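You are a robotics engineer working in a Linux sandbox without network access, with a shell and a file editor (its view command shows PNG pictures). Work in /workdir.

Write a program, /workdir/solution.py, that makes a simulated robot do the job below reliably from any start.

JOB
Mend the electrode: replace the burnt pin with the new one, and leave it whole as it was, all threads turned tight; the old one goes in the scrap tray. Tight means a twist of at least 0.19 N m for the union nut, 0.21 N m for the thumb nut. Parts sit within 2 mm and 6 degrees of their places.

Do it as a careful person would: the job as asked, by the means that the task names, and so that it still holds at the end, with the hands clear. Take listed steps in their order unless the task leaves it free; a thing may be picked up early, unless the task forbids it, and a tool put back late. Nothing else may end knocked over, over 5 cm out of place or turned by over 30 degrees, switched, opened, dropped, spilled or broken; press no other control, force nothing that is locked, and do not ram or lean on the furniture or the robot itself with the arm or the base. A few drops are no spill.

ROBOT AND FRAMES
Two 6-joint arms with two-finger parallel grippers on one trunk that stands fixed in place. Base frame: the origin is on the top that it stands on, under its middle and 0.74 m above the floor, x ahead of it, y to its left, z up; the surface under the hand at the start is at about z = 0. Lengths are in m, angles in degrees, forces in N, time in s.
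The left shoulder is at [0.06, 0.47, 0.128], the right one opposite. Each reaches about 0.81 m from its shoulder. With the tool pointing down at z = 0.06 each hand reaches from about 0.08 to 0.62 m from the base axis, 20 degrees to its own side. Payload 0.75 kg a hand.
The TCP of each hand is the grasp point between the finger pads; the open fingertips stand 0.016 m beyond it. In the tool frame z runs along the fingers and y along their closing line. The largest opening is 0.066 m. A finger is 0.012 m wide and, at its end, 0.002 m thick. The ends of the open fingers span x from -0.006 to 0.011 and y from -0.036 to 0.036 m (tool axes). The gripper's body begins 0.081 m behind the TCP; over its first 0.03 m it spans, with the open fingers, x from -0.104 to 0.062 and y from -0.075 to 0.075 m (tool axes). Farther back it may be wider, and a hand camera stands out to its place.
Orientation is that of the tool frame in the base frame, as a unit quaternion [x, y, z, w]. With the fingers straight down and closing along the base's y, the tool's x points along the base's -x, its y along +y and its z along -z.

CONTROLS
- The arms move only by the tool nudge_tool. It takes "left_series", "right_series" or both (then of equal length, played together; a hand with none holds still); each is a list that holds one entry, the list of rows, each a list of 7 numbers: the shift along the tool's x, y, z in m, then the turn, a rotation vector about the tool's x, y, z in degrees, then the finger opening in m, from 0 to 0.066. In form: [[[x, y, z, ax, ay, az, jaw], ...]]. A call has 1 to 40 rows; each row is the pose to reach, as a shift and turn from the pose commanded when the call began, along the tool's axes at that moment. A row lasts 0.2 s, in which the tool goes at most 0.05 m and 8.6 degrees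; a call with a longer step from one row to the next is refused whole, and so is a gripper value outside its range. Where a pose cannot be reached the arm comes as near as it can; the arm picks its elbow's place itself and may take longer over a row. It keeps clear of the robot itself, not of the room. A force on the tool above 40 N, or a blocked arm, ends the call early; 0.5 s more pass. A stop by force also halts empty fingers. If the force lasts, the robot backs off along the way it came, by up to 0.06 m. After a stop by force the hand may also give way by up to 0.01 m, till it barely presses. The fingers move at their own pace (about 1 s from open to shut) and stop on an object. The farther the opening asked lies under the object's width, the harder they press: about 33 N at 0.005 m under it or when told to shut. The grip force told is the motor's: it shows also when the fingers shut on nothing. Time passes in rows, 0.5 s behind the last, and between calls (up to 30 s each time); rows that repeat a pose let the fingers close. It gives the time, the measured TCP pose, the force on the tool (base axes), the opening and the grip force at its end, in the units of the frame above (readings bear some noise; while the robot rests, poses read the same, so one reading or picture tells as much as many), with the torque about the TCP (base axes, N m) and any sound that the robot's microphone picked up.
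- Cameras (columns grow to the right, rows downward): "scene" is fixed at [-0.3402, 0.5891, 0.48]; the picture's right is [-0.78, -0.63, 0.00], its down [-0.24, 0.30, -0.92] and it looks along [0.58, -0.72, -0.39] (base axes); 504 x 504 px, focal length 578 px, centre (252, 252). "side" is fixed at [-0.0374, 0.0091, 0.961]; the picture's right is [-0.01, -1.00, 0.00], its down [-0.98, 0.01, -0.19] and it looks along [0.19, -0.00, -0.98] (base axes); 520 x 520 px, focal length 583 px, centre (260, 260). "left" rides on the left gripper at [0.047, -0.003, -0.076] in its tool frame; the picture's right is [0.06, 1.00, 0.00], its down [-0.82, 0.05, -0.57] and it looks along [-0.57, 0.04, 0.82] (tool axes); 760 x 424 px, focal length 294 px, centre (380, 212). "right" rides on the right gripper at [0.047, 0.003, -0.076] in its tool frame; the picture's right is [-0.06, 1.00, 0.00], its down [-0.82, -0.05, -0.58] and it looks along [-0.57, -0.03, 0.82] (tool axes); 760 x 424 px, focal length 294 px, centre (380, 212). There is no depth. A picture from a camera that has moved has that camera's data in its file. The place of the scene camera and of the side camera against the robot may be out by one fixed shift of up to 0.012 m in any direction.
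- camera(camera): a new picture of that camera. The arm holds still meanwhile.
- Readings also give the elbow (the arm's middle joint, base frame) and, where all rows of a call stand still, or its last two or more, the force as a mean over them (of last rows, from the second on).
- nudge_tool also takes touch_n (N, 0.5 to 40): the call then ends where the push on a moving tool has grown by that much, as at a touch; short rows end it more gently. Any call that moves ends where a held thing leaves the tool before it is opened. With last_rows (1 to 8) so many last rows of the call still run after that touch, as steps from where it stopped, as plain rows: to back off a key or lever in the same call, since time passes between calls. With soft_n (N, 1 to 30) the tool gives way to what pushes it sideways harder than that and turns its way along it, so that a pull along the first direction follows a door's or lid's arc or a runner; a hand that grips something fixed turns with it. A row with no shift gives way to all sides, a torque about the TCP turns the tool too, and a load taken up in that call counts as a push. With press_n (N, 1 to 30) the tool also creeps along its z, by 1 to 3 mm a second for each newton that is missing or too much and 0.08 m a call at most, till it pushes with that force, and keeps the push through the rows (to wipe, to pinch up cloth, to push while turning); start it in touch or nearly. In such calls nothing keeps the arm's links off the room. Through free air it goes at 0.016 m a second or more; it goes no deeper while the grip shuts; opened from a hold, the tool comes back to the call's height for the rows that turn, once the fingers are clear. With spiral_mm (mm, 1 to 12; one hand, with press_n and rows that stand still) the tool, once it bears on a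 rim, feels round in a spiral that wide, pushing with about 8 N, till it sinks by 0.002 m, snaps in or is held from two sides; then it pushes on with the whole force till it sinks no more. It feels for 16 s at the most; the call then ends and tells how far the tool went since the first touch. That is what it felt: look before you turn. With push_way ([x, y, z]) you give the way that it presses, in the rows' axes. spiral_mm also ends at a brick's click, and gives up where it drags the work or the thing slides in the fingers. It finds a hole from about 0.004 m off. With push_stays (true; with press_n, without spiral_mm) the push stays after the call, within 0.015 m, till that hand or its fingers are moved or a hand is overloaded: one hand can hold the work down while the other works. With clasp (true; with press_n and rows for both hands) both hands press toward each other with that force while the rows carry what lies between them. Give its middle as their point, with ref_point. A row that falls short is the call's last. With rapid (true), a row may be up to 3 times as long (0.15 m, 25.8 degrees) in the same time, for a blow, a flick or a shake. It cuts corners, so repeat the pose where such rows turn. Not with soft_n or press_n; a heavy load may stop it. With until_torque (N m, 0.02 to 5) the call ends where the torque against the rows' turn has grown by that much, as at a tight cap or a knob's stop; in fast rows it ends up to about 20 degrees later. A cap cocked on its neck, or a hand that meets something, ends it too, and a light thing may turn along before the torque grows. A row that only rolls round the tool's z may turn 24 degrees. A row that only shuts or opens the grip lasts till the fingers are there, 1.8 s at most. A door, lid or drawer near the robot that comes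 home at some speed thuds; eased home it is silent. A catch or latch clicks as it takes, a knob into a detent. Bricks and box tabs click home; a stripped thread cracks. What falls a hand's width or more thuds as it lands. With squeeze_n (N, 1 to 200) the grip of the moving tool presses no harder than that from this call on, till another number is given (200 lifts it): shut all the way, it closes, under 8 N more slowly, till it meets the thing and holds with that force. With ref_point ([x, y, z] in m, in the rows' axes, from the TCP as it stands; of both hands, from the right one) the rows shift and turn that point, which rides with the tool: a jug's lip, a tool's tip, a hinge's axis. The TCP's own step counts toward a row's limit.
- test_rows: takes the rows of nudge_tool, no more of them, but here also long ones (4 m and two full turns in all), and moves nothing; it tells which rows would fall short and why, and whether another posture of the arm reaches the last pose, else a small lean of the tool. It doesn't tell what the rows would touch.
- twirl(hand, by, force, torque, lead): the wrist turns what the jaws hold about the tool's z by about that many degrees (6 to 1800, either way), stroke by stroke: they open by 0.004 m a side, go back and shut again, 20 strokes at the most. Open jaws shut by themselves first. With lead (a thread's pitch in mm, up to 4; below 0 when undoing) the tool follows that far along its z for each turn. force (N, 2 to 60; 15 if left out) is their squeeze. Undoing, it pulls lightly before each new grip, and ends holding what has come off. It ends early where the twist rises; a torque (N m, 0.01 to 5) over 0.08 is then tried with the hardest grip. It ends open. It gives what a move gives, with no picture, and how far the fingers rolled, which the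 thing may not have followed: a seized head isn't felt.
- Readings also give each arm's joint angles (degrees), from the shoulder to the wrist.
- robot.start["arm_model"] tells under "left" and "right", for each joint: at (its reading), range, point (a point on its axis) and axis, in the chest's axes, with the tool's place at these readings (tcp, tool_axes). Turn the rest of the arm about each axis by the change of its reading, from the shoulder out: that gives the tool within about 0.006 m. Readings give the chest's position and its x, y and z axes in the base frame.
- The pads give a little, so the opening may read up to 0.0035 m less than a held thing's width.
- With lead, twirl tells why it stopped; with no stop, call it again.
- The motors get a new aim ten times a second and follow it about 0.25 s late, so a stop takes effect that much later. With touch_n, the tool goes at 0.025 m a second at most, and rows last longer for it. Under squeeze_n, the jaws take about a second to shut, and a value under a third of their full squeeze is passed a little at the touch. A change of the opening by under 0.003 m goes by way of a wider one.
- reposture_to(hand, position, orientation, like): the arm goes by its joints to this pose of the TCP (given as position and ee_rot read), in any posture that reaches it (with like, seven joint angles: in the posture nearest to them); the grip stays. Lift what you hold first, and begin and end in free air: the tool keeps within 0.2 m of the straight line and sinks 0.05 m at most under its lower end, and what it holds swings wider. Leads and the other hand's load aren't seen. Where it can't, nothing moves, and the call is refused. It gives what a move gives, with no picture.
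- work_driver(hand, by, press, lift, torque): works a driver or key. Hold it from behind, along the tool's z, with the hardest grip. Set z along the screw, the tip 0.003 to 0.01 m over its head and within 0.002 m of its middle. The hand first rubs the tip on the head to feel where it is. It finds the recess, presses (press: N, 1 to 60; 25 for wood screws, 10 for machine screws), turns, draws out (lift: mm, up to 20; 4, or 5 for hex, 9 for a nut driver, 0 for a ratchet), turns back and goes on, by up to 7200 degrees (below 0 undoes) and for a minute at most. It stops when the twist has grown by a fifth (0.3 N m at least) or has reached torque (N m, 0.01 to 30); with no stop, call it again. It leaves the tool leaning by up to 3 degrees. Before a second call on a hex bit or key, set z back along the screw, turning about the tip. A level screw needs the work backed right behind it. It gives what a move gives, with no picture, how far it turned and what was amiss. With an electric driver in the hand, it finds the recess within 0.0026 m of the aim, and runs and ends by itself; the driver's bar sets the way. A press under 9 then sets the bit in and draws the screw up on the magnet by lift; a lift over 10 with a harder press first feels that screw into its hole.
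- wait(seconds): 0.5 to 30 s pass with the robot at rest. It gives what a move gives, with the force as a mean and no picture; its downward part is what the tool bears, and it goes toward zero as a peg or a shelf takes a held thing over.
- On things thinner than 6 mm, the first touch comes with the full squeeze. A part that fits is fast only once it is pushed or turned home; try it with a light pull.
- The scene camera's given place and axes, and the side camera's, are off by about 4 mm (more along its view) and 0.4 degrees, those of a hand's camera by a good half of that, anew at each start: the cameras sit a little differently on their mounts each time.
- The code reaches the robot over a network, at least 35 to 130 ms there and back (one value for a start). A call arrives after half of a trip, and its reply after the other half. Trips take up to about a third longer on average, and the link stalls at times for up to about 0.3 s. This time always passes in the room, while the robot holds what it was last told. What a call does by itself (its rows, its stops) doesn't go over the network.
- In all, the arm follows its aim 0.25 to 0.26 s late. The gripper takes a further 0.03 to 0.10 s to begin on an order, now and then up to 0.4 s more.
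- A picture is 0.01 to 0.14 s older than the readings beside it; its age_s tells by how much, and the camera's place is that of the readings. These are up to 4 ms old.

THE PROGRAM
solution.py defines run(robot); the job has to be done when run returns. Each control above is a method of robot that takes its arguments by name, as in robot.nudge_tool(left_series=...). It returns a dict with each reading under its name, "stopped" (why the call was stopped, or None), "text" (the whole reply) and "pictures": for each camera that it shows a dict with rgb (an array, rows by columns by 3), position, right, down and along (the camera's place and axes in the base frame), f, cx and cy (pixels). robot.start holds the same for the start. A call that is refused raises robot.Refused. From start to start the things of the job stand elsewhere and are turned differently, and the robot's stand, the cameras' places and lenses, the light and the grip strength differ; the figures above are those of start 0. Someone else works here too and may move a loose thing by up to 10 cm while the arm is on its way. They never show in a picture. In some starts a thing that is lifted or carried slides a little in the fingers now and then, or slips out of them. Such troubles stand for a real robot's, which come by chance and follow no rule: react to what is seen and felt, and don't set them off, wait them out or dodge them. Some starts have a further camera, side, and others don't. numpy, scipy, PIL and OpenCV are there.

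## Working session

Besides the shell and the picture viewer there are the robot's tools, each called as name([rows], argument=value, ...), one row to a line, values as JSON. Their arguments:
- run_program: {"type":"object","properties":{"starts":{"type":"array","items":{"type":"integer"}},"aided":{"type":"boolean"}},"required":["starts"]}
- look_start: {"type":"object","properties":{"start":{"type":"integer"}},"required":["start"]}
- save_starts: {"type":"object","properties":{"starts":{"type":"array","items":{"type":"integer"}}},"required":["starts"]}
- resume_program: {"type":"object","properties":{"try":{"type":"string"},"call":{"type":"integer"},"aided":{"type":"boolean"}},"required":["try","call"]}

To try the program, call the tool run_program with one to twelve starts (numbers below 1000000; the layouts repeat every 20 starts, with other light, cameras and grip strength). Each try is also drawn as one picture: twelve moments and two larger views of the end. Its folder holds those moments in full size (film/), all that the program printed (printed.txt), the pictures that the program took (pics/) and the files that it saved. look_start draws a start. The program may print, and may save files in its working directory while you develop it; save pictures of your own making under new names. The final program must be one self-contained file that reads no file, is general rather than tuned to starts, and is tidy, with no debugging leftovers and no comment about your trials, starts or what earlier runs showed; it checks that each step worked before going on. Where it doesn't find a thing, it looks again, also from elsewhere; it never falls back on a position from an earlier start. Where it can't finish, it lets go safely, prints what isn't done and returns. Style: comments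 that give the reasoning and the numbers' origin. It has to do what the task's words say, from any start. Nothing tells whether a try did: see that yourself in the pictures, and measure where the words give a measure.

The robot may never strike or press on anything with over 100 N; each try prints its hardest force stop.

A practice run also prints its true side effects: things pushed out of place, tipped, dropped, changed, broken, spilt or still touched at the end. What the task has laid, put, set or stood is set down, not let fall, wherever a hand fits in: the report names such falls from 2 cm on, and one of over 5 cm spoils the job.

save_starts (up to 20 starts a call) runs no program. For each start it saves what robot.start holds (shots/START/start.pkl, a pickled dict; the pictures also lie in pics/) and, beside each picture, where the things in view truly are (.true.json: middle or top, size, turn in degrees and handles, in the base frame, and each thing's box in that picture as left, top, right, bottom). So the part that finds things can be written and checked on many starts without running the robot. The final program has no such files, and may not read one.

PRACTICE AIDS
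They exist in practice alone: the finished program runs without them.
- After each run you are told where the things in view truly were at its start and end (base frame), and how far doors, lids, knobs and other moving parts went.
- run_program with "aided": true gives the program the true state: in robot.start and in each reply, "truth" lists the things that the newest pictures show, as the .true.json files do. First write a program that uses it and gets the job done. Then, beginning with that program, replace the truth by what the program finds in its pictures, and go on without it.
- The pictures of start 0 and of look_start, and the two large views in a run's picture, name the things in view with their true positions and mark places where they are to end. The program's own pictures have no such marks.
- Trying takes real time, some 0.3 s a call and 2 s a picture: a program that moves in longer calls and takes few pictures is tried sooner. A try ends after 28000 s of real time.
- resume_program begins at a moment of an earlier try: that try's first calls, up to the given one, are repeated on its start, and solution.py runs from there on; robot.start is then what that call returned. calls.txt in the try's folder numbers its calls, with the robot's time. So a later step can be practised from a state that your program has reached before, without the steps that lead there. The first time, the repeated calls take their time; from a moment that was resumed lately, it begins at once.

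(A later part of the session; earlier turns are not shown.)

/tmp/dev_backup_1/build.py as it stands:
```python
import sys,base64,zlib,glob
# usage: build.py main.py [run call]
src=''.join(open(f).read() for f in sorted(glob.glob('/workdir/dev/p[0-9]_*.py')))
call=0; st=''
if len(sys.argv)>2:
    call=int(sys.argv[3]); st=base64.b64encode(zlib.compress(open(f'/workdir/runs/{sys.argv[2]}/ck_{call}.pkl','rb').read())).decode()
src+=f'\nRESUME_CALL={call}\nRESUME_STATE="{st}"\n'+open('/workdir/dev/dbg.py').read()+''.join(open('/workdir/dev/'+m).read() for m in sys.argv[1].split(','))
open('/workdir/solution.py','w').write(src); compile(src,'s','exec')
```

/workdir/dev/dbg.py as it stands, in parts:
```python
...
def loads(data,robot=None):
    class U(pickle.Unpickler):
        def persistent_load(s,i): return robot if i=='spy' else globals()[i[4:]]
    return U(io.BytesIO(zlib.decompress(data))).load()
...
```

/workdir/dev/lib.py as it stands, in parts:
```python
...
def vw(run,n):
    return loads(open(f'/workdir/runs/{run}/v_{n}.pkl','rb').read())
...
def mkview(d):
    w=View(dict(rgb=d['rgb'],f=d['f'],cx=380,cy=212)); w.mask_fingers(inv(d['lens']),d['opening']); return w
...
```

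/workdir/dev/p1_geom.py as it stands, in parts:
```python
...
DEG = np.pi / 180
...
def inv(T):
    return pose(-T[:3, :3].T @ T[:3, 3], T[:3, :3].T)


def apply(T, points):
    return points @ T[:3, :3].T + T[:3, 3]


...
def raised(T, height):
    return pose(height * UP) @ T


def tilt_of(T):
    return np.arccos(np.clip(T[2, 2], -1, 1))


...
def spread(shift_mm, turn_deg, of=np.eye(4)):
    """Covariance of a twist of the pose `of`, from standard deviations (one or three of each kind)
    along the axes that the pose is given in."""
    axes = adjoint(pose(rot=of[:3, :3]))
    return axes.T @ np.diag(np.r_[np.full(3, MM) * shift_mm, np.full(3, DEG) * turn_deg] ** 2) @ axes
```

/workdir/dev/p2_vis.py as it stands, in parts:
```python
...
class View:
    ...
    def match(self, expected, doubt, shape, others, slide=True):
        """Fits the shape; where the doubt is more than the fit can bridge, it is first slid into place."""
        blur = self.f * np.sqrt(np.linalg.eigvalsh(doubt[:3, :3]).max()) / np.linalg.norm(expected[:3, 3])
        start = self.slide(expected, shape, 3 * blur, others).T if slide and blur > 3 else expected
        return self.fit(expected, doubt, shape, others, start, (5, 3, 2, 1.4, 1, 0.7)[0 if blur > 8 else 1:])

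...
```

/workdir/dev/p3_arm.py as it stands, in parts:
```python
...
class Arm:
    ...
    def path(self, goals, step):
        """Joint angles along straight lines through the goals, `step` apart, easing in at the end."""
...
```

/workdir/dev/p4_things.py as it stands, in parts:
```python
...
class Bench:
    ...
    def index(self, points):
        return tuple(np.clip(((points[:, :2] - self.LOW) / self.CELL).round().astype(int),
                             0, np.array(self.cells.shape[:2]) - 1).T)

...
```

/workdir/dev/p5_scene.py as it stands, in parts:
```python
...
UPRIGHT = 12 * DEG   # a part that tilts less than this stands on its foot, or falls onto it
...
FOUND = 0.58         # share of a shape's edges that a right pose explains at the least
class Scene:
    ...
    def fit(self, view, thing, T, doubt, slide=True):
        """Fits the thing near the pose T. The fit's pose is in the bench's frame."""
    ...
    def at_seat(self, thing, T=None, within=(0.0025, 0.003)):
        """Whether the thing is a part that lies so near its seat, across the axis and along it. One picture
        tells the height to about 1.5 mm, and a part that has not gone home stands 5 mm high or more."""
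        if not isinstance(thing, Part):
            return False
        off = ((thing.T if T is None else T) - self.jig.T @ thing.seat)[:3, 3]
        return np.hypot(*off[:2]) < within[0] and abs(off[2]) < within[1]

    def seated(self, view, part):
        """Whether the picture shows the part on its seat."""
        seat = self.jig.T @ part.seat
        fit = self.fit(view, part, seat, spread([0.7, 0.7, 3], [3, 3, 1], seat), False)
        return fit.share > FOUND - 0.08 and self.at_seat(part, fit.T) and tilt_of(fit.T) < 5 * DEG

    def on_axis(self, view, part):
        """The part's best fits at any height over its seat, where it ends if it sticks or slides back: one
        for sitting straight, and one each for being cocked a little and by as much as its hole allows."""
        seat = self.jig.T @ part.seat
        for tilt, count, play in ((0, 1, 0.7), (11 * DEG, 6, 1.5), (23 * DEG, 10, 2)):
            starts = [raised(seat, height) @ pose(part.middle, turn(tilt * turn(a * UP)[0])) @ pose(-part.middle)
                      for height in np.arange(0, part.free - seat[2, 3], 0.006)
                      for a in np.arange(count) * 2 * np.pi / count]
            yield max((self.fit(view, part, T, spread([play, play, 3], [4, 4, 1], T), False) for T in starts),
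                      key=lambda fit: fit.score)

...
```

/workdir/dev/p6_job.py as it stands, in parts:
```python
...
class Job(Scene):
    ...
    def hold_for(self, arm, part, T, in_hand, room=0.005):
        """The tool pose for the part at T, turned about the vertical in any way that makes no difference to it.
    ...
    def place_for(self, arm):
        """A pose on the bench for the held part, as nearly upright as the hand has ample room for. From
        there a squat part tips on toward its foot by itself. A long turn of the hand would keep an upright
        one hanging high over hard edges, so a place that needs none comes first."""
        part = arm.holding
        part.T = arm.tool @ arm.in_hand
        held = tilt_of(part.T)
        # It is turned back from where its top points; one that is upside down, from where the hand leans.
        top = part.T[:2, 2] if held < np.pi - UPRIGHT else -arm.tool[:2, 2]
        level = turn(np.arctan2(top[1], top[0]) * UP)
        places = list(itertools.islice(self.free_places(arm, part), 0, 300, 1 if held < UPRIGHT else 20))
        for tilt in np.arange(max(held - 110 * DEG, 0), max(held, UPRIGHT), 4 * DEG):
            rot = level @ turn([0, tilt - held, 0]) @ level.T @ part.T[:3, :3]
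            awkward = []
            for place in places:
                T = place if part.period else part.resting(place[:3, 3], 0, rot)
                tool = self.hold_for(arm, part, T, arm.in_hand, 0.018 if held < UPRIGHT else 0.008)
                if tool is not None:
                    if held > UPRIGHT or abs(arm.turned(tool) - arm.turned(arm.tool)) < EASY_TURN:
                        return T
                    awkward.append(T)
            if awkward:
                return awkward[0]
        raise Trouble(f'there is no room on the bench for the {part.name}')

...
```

```bash
cd /workdir && python3 - <<'EOF'
p='dev/p5_scene.py'; s=open(p).read()
old=s[s.index('        """Whether the picture shows the part on its seat."""'):s.index("    def on_axis(self, view, part):")]
new='''        """Whether the picture shows the part on its seat. A pin's shank fits there also when it stands on the
        bore's mouth, 20 mm higher; so no pose up to there may fit clearly better."""
        seat = self.jig.T @ part.seat
        fit, *higher = (self.fit(view, part, raised(seat, height), spread([0.7, 0.7, 3], [3, 3, 1], seat), False)
                        for height in (0, 0.014, 0.02))
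        return fit.share > FOUND - 0.08 and self.at_seat(part, fit.T) and tilt_of(fit.T) < 5 * DEG \\
            and all(other.share < fit.share + 0.07 or self.at_seat(part, other.T) for other in higher)

'''
s=s.replace(old,new); open(p,'w').write(s)
p='dev/p6_job.py'; s=open(p).read()
old='''                if tool is not None:
                    if held > UPRIGHT or'''
new='''                # A leaning hand gets to places where the grip from above, which comes next, would not.
                if tool is not None and self.hold_for(arm, part, place, part.upright_hold, 0.015) is not None:
                    if held > UPRIGHT or'''
assert old in s; s=s.replace(old,new); open(p,'w').write(s)
EOF
cat > /tmp/h2.py <<'EOF'
import sys,json,re; sys.path.insert(0,'/workdir/dev')
from lib import *
import collections
res=collections.defaultdict(list)
for f in sorted(glob.glob('/workdir/runs/04[3]_*/dev.txt')+glob.glob('/workdir/runs/03[46]_*/dev.txt')):
    run=f.split('/')[-2]
    ck=sorted(glob.glob(f'/workdir/runs/{run}/ck_*.pkl'))[0]; job=loads(open(ck,'rb').read())[0]
    for l in open(f):
        m=re.match(r'(\d+) \d+s seated True [\d.]+ \d+ (.*?) at \[(.*?)\]',l)
        if not m: continue
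        d=vw(run,m.group(1)); view=mkview(d)
        job.things=job.things[:len(d['things'])]
        for t,(n,T) in zip(job.things,d['things']): t.T=T
        arm=job.arms[d['arm']=='right']; view.arm=arm; arm.camera=lambda v,c=d['camera']:c
        if d['holding']: job.things[d['holding']].T=d['camera']@inv(d['lens'])@d['in_hand']
        p=np.array(m.group(3).split(),float)/1000
        part=min((t for t in job.things if t.name==m.group(2)),key=lambda t:np.linalg.norm(apply(d['base']@job.jig.T@t.seat,t.middle)-p))
        seat=job.jig.T@part.seat
        fits=[job.fit(view,part,raised(seat,h),spread([.7,.7,3],[3,3,1],seat),False) for h in (0,.014,.02)]
        res[m.group(2)+(' held' if d['holding'] else '')].append((round(max([o.share-fits[0].share for o in fits[1:] if not job.at_seat(part,o.T)],default=-1),2),bool(job.seated(view,part))))
for k,v in res.items(): print(k,len(v),sorted(v)[-4:],sum(not b for _,b in v))
EOF
python3 /tmp/h2.py
```

```text
electrode face held 14 [(np.float64(-0.17), True), (np.float64(-0.16), True), (np.float64(-0.13), True), (np.float64(-0.05), True)] 0
sleeve held 15 [(np.float64(-0.06), True), (np.float64(-0.05), True), (np.float64(-0.04), True), (np.float64(-0.01), True)] 0
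burnt pin held 15 [(np.float64(-0.04), True), (np.float64(-0.04), True), (np.float64(-0.03), True), (np.float64(-0.02), True)] 0
new pin 15 [(np.float64(-0.18), True), (np.float64(-0.16), True), (np.float64(-0.14), True), (np.float64(-0.13), True)] 0
sleeve 15 [(np.float64(-0.16), True), (np.float64(-0.16), True), (np.float64(-0.14), True), (np.float64(-0.08), True)] 0
electrode face 15 [(np.float64(-0.33), True), (np.float64(-0.33), True), (np.float64(-0.27), True), (np.float64(-0.25), True)] 0
union nut 15 [(np.float64(-0.39), True), (np.float64(-0.38), True), (np.float64(-0.37), True), (np.float64(-0.36), True)] 0
spatter guard 15 [(np.float64(-0.41), True), (np.float64(-0.39), True), (np.float64(-0.39), True), (np.float64(-0.34), True)] 0
thumb nut 30 [(np.float64(-0.26), True), (np.float64(-0.26), True), (np.float64(-0.25), True), (np.float64(-0.24), True)] 0
```

```bash
cd /workdir && ls dev && diff <(cat dev/final_v4.txt) solution.py && echo same && cat dev/build.py
```

```text
a1.py
a10.py
a11.py
a2.py
a3.py
a4.py
a4b.py
a5.py
a6.py
a7.py
a8.py
a9.py
base0.py
build.py
bundle.py
dbg.py
e1.py
e2.py
final_v1.txt
final_v2.txt
final_v3.txt
final_v4.txt
hooks.py
hs.py
kin.py
lag.py
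lag2.py
lag3.py
lag4.py
lag5.py
lib.py
m0.py
m1.py
m2.py
m3.py
m4.py
m5.py
m6.py
mont.py
o1.py
o10.py
o11.py
o12.py
o13.py
o14.py
o15.py
o16.py
o2.py
o3.py
o4.py
o5.py
o6.py
o7.py
o8.py
o9.py
p1_geom.py
p2_vis.py
p3_arm.py
p4_things.py
p5_scene.py
p6_job.py
pl.py
pp.py
pv.py
s1.py
t_drop.py
t_drop2.py
t_pin.py
t_res.py
t_rows.py
t_survey.py
vis.py
same
import sys,base64,zlib,glob
# usage: build.py main.py[,..] [run call]   |  build.py final
src=''.join(open(f).read() for f in sorted(glob.glob('/workdir/dev/p[0-9]_*.py')))
if sys.argv[1]!='final':
    call=0; st=''
    if len(sys.argv)>2:
        call=int(sys.argv[3]); st=base64.b64encode(open(f'/workdir/runs/{sys.argv[2]}/ck_{call}.pkl','rb').read()).decode()
    src+=f'\nRESUME_CALL={call}\nRESUME_STATE="{st}"\n'+open('/workdir/dev/dbg.py').read()+''.join(open('/workdir/dev/'+m).read() for m in sys.argv[1].split(','))
open('/workdir/solution.py','w').write(src); compile(src,'s','exec')
```

```bash
cd /workdir && python3 dev/build.py final && cp solution.py dev/final_v5.txt && diff dev/final_v4.txt solution.py; awk 'length>120' solution.py | head; grep -n -i -E "spy|truth|open\(|pickle|start [0-9]|trial|debug" solution.py | head; wc solution.py
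```

```text
1178c1178,1179
<         """Whether the picture shows the part on its seat."""
---
>         """Whether the picture shows the part on its seat. A pin's shank fits there also when it stands on the
>         bore's mouth, 20 mm higher; so no pose up to there may fit clearly better."""
1180,1181c1181,1184
<         fit = self.fit(view, part, seat, spread([0.7, 0.7, 3], [3, 3, 1], seat), False)
<         return fit.share > FOUND - 0.08 and self.at_seat(part, fit.T) and tilt_of(fit.T) < 5 * DEG
---
>         fit, *higher = (self.fit(view, part, raised(seat, height), spread([0.7, 0.7, 3], [3, 3, 1], seat), False)
>                         for height in (0, 0.014, 0.02))
>         return fit.share > FOUND - 0.08 and self.at_seat(part, fit.T) and tilt_of(fit.T) < 5 * DEG \
>             and all(other.share < fit.share + 0.07 or self.at_seat(part, other.T) for other in higher)
1389c1392,1393
<                 if tool is not None:
---
>                 # A leaning hand gets to places where the grip from above, which comes next, would not.
>                 if tool is not None and self.hold_for(arm, part, place, part.upright_hold, 0.015) is not None:
 1838 12816 98992 solution.py
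```

```bash
cd /workdir && sed -n 1,420p solution.py
```

```text
"""Mends the electrode: takes it apart from the top down, puts the burnt pin in the scrap tray and the new one
in its place, and builds it up again with all three nuts tight.

The parts fit with about 1 mm of play, and the arms read several millimetres and degrees wrong. So everything is
measured with the hand cameras against the jig: known shapes are fitted to the pictures' edges, and each arm
learns its errors from them. A part is looked at before it is gripped, in the fingers, and after it is let go.
One that has been moved or has fallen is searched for, stood up, and taken again.
"""
import copy
import itertools

import cv2
import numpy as np
from scipy.spatial import cKDTree
from scipy.spatial.transform import Rotation

MM = 0.001
DEG = np.pi / 180
UP = np.array([0.0, 0.0, 1.0])


# ---------------------------------------------------------------- rigid motions (4 x 4 matrices)

def pose(p=(0, 0, 0), rot=None):
    T = np.eye(4)
    T[:3, 3] = p
    if rot is not None:
        T[:3, :3] = rot
    return T


def turn(vector):
    return cv2.Rodrigues(np.array(vector, float))[0]


def inv(T):
    return pose(-T[:3, :3].T @ T[:3, 3], T[:3, :3].T)


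def apply(T, points):
    return points @ T[:3, :3].T + T[:3, 3]


def twist(x):
    """The motion given by a shift x[:3] and a rotation vector x[3:]."""
    return pose(x[:3], turn(x[3:]))


def untwist(T):
    return np.r_[T[:3, 3], Rotation.from_matrix(T[:3, :3]).as_rotvec()]


def adjoint(T):
    """Takes a small twist in T's own axes to the same twist in the axes that T is given in."""
    rot = T[:3, :3]
    return np.block([[rot, np.cross(T[:3, 3], rot.T).T], [np.zeros((3, 3)), rot]])


def upright(p, yaw=0.0):
    return pose(p, turn([0, 0, yaw]))


def fingers_down(p, yaw):
    """Tool pose with the fingers straight down; at yaw 0 they close along the base's y."""
    return pose(p, turn([0, 0, yaw]) @ np.diag([-1.0, 1.0, -1.0]))


def leaning(p, heading, lean, roll=0.0):
    """Tool pose with the hand leaning toward the heading, and the fingers closing across that."""
    return pose(p, turn(heading * UP) @ turn([0, lean, 0])) @ fingers_down([0, 0, 0], roll)


def raised(T, height):
    return pose(height * UP) @ T


def tilt_of(T):
    return np.arccos(np.clip(T[2, 2], -1, 1))


def yaw_of(T):
    """The yaw of an upright part or of a tool with the fingers down: both go by their y axis."""
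    return np.arctan2(-T[0, 1], T[1, 1])


def wrap(angle, period=2 * np.pi):
    return (angle + period / 2) % period - period / 2


def spread(shift_mm, turn_deg, of=np.eye(4)):
    """Covariance of a twist of the pose `of`, from standard deviations (one or three of each kind)
    along the axes that the pose is given in."""
    axes = adjoint(pose(rot=of[:3, :3]))
    return axes.T @ np.diag(np.r_[np.full(3, MM) * shift_mm, np.full(3, DEG) * turn_deg] ** 2) @ axes


# ---------------------------------------------------------------- shapes and their edges

class Solid:
    """An upright piece of a thing, given in mm: a rectangle `core` (half sizes) rounded by r, so a
    disc where there is no core. `edges` names those that show well in a picture: t(op rim),
    b(ottom rim), s(ide outline of a round piece), h(ole rims on top), u(nderside hole rims)."""

    def __init__(self, z0, z1, r, edges, core=(0, 0), at=(0, 0), holes=(), r_top=None, hollow=False):
        self.z0, self.z1, self.r, self.edges, self.hollow = z0 * MM, z1 * MM, r * MM, edges, hollow
        self.r_top = self.r if r_top is None else r_top * MM
        self.core, self.at = np.array(core) * MM, np.array(at) * MM
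        self.holes = [np.array(hole) * MM for hole in holes]

    def moved(self, shift):
        twin = copy.copy(self)
        twin.at, twin.z0, twin.z1 = self.at + shift[:2], self.z0 + shift[2], self.z1 + shift[2]
        return twin

    def radius(self, z):
        return self.r + (self.r_top - self.r) * (z - self.z0) / (self.z1 - self.z0)

    @staticmethod
    def rim(centre, core, r, z, step):
        points, ways = [], []
        for k, corner in enumerate([(1, 1), (-1, 1), (-1, -1), (1, -1)]):
            count = max(1, round(r * np.pi / 2 / step))
            arc = (k + (np.arange(count) + 0.5) / count) * np.pi / 2
            along = np.arange(step / 2, 2 * core[k % 2], step)
            a = np.r_[arc, np.full(len(along), (k + 1) * np.pi / 2)]
            way = np.c_[-np.sin(a), np.cos(a)]
            points.append(centre + core * corner + r * np.c_[np.cos(a), np.sin(a)]
                          + np.r_[0 * arc, along][:, None] * way)
            ways.append(way)
        points, ways = np.vstack(points), np.vstack(ways)
        return np.c_[points, np.full(len(points), z)], np.c_[ways, np.zeros(len(ways))]

    def edge_points(self, eye, step):
        """Points on the edges, `step` apart, with the edges' directions."""
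        if 't' in self.edges:
            yield self.rim(self.at, self.core, self.r_top, self.z1, step)
        if 'b' in self.edges:
            yield self.rim(self.at, self.core, self.r, self.z0, step)
        for kind, z in (('h', self.z1), ('u', self.z0)):
            if kind in self.edges:
                for x, y, r in self.holes:
                    yield self.rim(self.at + [x, y], np.zeros(2), r, z, step)
        to_eye = eye[:2] - self.at
        if 's' in self.edges and np.hypot(*to_eye) > abs(self.radius(eye[2])):
            count = max(1, int((self.z1 - self.z0) / step))
            for side in (1, -1):
                a = np.arctan2(to_eye[1], to_eye[0]) + side * np.arccos(self.radius(eye[2]) / np.hypot(*to_eye))
                out = np.array([np.cos(a), np.sin(a)])
                foot, top = np.r_[self.at + self.r * out, self.z0], np.r_[self.at + self.r_top * out, self.z1]
                yield line_points(foot, top, count)

    def cloud(self):
        """Points all over the piece, close enough that a finger can't slip between them."""
        levels = np.linspace(self.z0, self.z1, int((self.z1 - self.z0) / 0.012) + 2)
        points = [self.rim(self.at, self.core, self.radius(z), z, 0.004)[0] for z in levels]
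        if not self.hollow:
            x, y = np.meshgrid(*(np.linspace(-half, half, int(half / 0.003) + 1) for half in self.core))
            points.append(np.c_[x.ravel(), y.ravel(), np.full(x.size, self.z1)] + [*self.at, 0])
        return np.vstack(points)

    def contains(self, points, grow):
        xy, z = points[..., :2] - self.at, points[..., 2]
        inside = np.linalg.norm(np.maximum(np.abs(xy) - self.core, 0), axis=-1) < self.radius(z) + grow
        for x, y, r in self.holes:
            inside &= np.linalg.norm(xy - [x, y], axis=-1) > r - grow
        return inside & (z > self.z0 - grow - 1e-6) & (z < self.z1 + grow + 1e-6) & (not self.hollow)

    def hides(self, points, eye, grow):
        """Which lines of sight from the points to the eye pass through this piece."""
        sight = eye - points
        rise = np.where(np.abs(sight[:, 2]) < 1e-9, 1e-9, sight[:, 2])
        ends = (np.array([[self.z0 - grow], [self.z1 + grow]]) - points[:, 2]) / rise
        first, last = np.clip(ends.min(0), 0, 1), np.clip(ends.max(0), 0, 1)
        # The point nearest to the axis is among those tried, so a thin post is not stepped over.
        nearest = ((self.at - points[:, :2]) * sight[:, :2]).sum(1) / ((sight[:, :2] ** 2).sum(1) + 1e-12)
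        t = np.c_[np.linspace(first, last, 7).T, np.clip(nearest, first, last)]
        return self.contains(points[:, None] + t[..., None] * sight[:, None], grow).any(1) & (last > first)


def line_points(a, b, count):
    share = (np.arange(count)[:, None] + 0.5) / count
    return a + share * (b - a), np.tile((b - a) / np.linalg.norm(b - a), (count, 1))


class Lines:
    """Straight edges that hide nothing: the outline of the fingers."""

    def __init__(self, ends):
        self.ends = ends
        self.at, self.z1 = np.zeros(2), 0.0

    def edge_points(self, eye, step):
        for a, b in self.ends:
            yield line_points(a, b, int(np.linalg.norm(b - a) / step) + 1)

    def hides(self, points, eye, grow):
        return np.zeros(len(points), bool)


# Three edges of the finger on the tool's +y side, in mm from the middle of its closed tip's plane
# (x, y, z of both ends), triangulated from pictures at several openings: the far edge of its inner
# face, its tip, and the near edge of its back.
FINGER_EDGES = np.array([[[-2.7, 0.34, 12.0], [-17.77, 4.46, -30.0]],
                         [[-0.35, -0.1, 15.39], [7.15, 0.02, 15.65]],
                         [[9.1, 3.4, 12.0], [15.45, 17.68, -20.0]]]) * MM


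def finger_edges(opening):
    return [Lines([(ends + [0, opening / 2, 0]) * [1, side, 1] for ends in FINGER_EDGES for side in (1, -1)])]


# ---------------------------------------------------------------- fitting shapes to a picture

FARTHEST_SLIDE = 48   # px: 9 degrees of the camera's view, more than the hand is ever read wrong


class View:
    """A hand camera's picture with its colour gradients. Poses given to it are in the camera's frame."""

    def __init__(self, picture):
        self.rgb = np.asarray(picture['rgb'])
        self.f = picture['f']
        self.centre = np.array([picture['cx'], picture['cy']]) - 0.5   # pixel 0 spans 0 to 1
        self.size = np.array(self.rgb.shape[1::-1])
        self.blind = np.zeros(self.rgb.shape[:2], np.uint8)
        smooth = cv2.GaussianBlur(self.rgb.astype(np.float32), (0, 0), 0.8)
        grey = smooth.mean(2, keepdims=True)
        # Hue counts double, since shade changes the brightness but not the hue; dividing by the
        # brightness around makes the gradients the same in any light.
        mixed = grey + 2 * cv2.GaussianBlur(smooth - grey, (0, 0), 0.7)
        gain = 1 / (cv2.GaussianBlur(grey, (0, 0), 2.0)[..., None] + 30) / np.sqrt(3) / 8
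        self.gx = cv2.Sobel(mixed, cv2.CV_32F, 1, 0) * gain
        self.gy = cv2.Sobel(mixed, cv2.CV_32F, 0, 1) * gain
        self.slope = np.sqrt((self.gx ** 2 + self.gy ** 2).sum(2))
        self.grey, self.edge_maps = grey[..., 0], None

    def streak(self, foot, top, r):
        """The share of a rod of radius r that is clearly brighter inside than at both of its sides."""
        axis, way = line_points(foot, top, 12)
        across = np.cross(axis, way)
        across *= r / np.linalg.norm(across, axis=1, keepdims=True)
        at = self.project(axis + np.array([-1.1, 1.1, -0.4, 0, 0.4])[:, None, None] * across).astype(np.float32)
        grey = cv2.remap(self.grey, at[..., 0], at[..., 1], cv2.INTER_LINEAR) + 1
        return (np.clip((grey[2:].max(0) / grey[:2].max(0) - 1.05) / 0.2, 0, 1) * self.shows(axis)).mean()

    def clutter(self, points):
        """The share of edges among the pixels just outside the hull of the points."""
        around = self.outline(points, 14) & ~self.outline(points, 4) & (self.blind == 0)
        return (self.slope[around] > 0.03).mean() if around.any() else 1.0

    def tinted(self, tint):
        """The pixels whose hue lies in the range `tint` (degrees), and that are clearly coloured."""
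        hue, saturation, _ = cv2.split(cv2.cvtColor(cv2.blur(self.rgb, (3, 3)) / np.float32(255), cv2.COLOR_RGB2HSV))
        return ((hue - tint[0]) % 360 < tint[1] - tint[0]) & (saturation > 0.38)

    def outline(self, points, grow=0):
        """The pixels inside the hull of the points."""
        mask = np.zeros_like(self.blind)
        points = points[points[:, 2] > 0.01]
        if len(points) > 2:
            hull = cv2.convexHull(np.clip(self.project(points), -3000, 3000).round().astype(np.int32))
            cv2.fillConvexPoly(mask, hull, 1)
            if grow:
                cv2.polylines(mask, [hull], True, 1, 2 * grow)
        return mask > 0

    def near_edges(self, T, shape, reach):
        """The pixels within `reach` of the shape's edges."""
        mask = np.zeros_like(self.blind)
        u, v = self.project(apply(T, self.visible_edges(T, shape, ())[0])).round().astype(int).T
        mask[v, u] = 1
        return cv2.dilate(mask, np.ones((2 * reach + 1,) * 2)) > 0

    def patches(self, mask, radius, least):
        """The middles of the patches of about that radius (px) that the mask fills by the share `least`."""
        small = cv2.resize((mask & (self.blind == 0)).astype(np.float32), None, fx=0.25, fy=0.25,
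                           interpolation=cv2.INTER_AREA)
        filled = cv2.GaussianBlur(small, (0, 0), radius / 6, borderType=cv2.BORDER_CONSTANT)
        side = int(radius / 4) * 2 + 3
        v, u = np.nonzero((filled == cv2.dilate(filled, np.ones((side, side)))) & (filled > least))
        return (np.c_[u, v] * 4 + 1.5)[np.argsort(-filled[v, u])]

    def project(self, points):
        return self.centre + self.f * points[..., :2] / np.maximum(points[..., 2:], 1e-4)

    def shows(self, points):
        """Which points lie in the picture and not behind the fingers."""
        uv = self.project(points)
        ok = (points[..., 2] > 0.02) & (uv > 2).all(-1) & (uv < self.size - 3).all(-1)
        u, v = np.round(uv[ok]).astype(int).T
        ok[ok] = self.blind[v, u] == 0
        return ok

    def mask_fingers(self, tool, opening):
        """Blinds all beyond each finger's outline, the gripper's dark body included."""
        for side in (1, -1):
            inner, tip, back = (FINGER_EDGES + [0, opening / 2, 0]) * [1, side, 1]
            outline = self.project(apply(tool, np.array(
                [inner[0] + 1.6 * (inner[1] - inner[0]), inner[0], tip[0] - [MM, 0, 0], tip[1] + [MM, 0, 0],
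                 back[0], back[1]])))
            outward = np.sign(outline[-1, 0] - outline[3, 0]) * 2000
            corners = np.vstack([outline, outline[-1] + [outward, -0.06 * abs(outward)],
                                 outline[0] + [outward, 500], outline[0] + [0, 500]])
            cv2.fillPoly(self.blind, [np.round(corners).astype(np.int32)], 1)
        self.blind = cv2.dilate(self.blind, np.ones((7, 7), np.uint8))

    def visible_edges(self, T, shape, others):
        """Points about 3 px apart on the edges of `shape` that nothing in `others` (shape, pose) hides."""
        eye = inv(T)[:3, 3]
        found = [edge for solid in shape for edge in solid.edge_points(
            eye, 3 * np.linalg.norm(eye - [*solid.at, solid.z1]) / self.f)]
        points, ways = (np.vstack(column) for column in zip(*found))
        ok = self.shows(apply(T, points))
        for solids, back, grow in [(shape, np.eye(4), -0.15 * MM)] + [
                (solids, inv(at) @ T, 0.3 * MM) for solids, at in others]:
            for solid in solids:
                ok[ok] = ~solid.hides(apply(back, points[ok]), apply(back, eye), grow)
        return points[ok], ways[ok]

    def linearise(self, T, points, ways):
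        """Each point's pixel, the edge's normal there, and how a twist of the thing moves it along that."""
        seen = apply(T, points)
        uv = self.project(seen)
        along = self.project(seen + 1e-4 * ways @ T[:3, :3].T) - uv
        normal = along[:, ::-1] * [1, -1] / (np.linalg.norm(along, axis=1, keepdims=True) + 1e-12)
        rate = self.f / seen[:, 2:] * np.c_[normal, -(normal * seen[:, :2]).sum(1) / seen[:, 2]] @ T[:3, :3]
        return uv, normal, np.c_[rate, np.cross(points, rate)]

    def edges_near(self, uv, normal, reach):
        """Where along each normal the picture has an edge running the right way, and how clear it is."""
        offsets = np.arange(-reach, reach + 0.01, 0.5)
        at = (uv[:, None] + offsets[None, :, None] * normal[:, None]).astype(np.float32)
        gx, gy = (cv2.remap(g, at[..., 0], at[..., 1], cv2.INTER_CUBIC) for g in (self.gx, self.gy))
        nx, ny = normal[:, 0, None, None], normal[:, 1, None, None]
        across, along = np.linalg.norm(gx * nx + gy * ny, axis=2), np.linalg.norm(gy * nx - gx * ny, axis=2)
        before, here, after = across[:, :-2], across[:, 1:-1], across[:, 2:]
        peak = (here > before) & (here >= after) & (here > 1.8 * along[:, 1:-1])
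        where = offsets[1:-1] + peak * 0.25 * (after - before) / np.maximum(2 * here - before - after, 1e-9)
        # Grain and the bench's mottling stay under about 0.012; from 0.05 on an edge is beyond doubt.
        return where, peak * np.clip((here - 0.012) / 0.04, 0, 1) * 1.5 * np.sqrt(here / (here + 0.1))

    def fit(self, expected, doubt, shape, others, start, scales):
        """Draws the shape onto the edges near it, with a reach that shrinks through `scales` (px).
        `doubt` is the covariance of its twist from `expected`."""
        T, prior = start, np.linalg.inv(doubt)
        for scale in scales:
            points, ways = self.visible_edges(T, shape, others)
            if len(points) < 12:
                return Fit(T)
            uv, normal, J = self.linearise(T, points, ways)
            where, clear = self.edges_near(uv, normal, int(3 * scale + 1))
            pull, x = prior @ untwist(inv(expected) @ T), np.zeros(6)
            for _ in range(5):
                vote = clear * np.exp(-0.5 * ((where - (J @ x)[:, None]) / scale) ** 2)
                goal = (vote * where).sum(1) / (vote.sum(1) + 1e-9)
                hit = vote.sum(1) / (vote.sum(1) + 0.15)
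                weight = hit / (6 * scale ** 2)   # neighbours err alike: six points count as one
                information = J.T @ (weight[:, None] * J)
                x = np.linalg.solve(information + prior, J.T @ (weight * goal) - pull)
            T = T @ twist(x)
        return Fit(T, hit.mean(), len(points), information, J.T @ (weight * (goal - J @ x)))

    def slide(self, T, shape, reach, others=()):
        """Slides the shape's outline over the picture by up to `reach` px, to where most of it lies on
        edges. The pose is turned about the camera to match."""
        points, ways = self.visible_edges(T, shape, others)
        if len(points) < 12:
            return Fit(T)
        uv, normal, _ = self.linearise(T, points, ways)
        if self.edge_maps is None:
            self.edge_maps = []
            for a in np.arange(8) * np.pi / 8:
                across = np.linalg.norm(self.gx * np.cos(a) + self.gy * np.sin(a), axis=2)
                along = np.linalg.norm(self.gy * np.cos(a) - self.gx * np.sin(a), axis=2)
                clear = np.clip((across - 1.5 * along - 0.01) / 0.04, 0, 1).astype(np.float32) * (self.blind == 0)
                clear = cv2.GaussianBlur(cv2.dilate(clear, np.ones((3, 3))), (0, 0), 1.2)
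                self.edge_maps.append(np.pad(clear, FARTHEST_SLIDE))
        reach = int(min(reach, FARTHEST_SLIDE))
        bins = np.round(np.arctan2(normal[:, 1], normal[:, 0]) / np.pi * 8).astype(int) % 8
        score = sum(self.edge_maps[k][v - reach:v + reach + 1, u - reach:u + reach + 1]
                    for (u, v), k in zip(np.round(uv).astype(int) + FARTHEST_SLIDE, bins))
        shift = np.array(np.unravel_index(score.argmax(), score.shape))[::-1] - reach
        was, now = self.ray(uv.mean(0)), self.ray(uv.mean(0) + shift)
        return Fit(pose(rot=turn(np.cross(was, now))) @ T, score.max() / len(points), len(points))

    def match(self, expected, doubt, shape, others, slide=True):
        """Fits the shape; where the doubt is more than the fit can bridge, it is first slid into place."""
        blur = self.f * np.sqrt(np.linalg.eigvalsh(doubt[:3, :3]).max()) / np.linalg.norm(expected[:3, 3])
        start = self.slide(expected, shape, 3 * blur, others).T if slide and blur > 3 else expected
        return self.fit(expected, doubt, shape, others, start, (5, 3, 2, 1.4, 1, 0.7)[0 if blur > 8 else 1:])

    def ray(self, uv):
        way = np.r_[(np.array(uv) - self.centre) / self.f, 1]
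        return way / np.linalg.norm(way)


class Fit:
    """A fitted pose, the share of the model's edge points that found an edge, their count, and what
    the picture alone says of the pose (information and pull on its twist)."""

    def __init__(self, T, share=0.0, count=0, information=np.zeros((6, 6)), pull=np.zeros(6)):
        self.T, self.share, self.count, self.information, self.pull = T, share, count, information, pull

    @property
    def score(self):
        """Of two poses, the better one explains more edges without asking for some that aren't there."""
        return self.count * (self.share - 0.45)


# ---------------------------------------------------------------- one arm: true pose and exact moves

# The camera in the tool's frame, as the task gives it (mm, and the picture's right and line of sight).
MOUNTS = {'left': ((47, -3, -76), (0.0598, 0.9982, 0), (-0.5738, 0.0349, 0.8183)),
          'right': ((47, 3, -76), (-0.0598, 0.9982, 0), (-0.5738, -0.0349, 0.8183))}
JOINTS = [0, 1, 3, 4, 5, 6]   # the third of the seven listed joints is fixed
WIDE_OPEN = 0.066
# How far each joint stays behind its command through friction, as seen in slow steps to and fro.
SLACK = np.array([0.15, 0.65, 0.42, 0.15, 0.25, 0.2]) * DEG
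```

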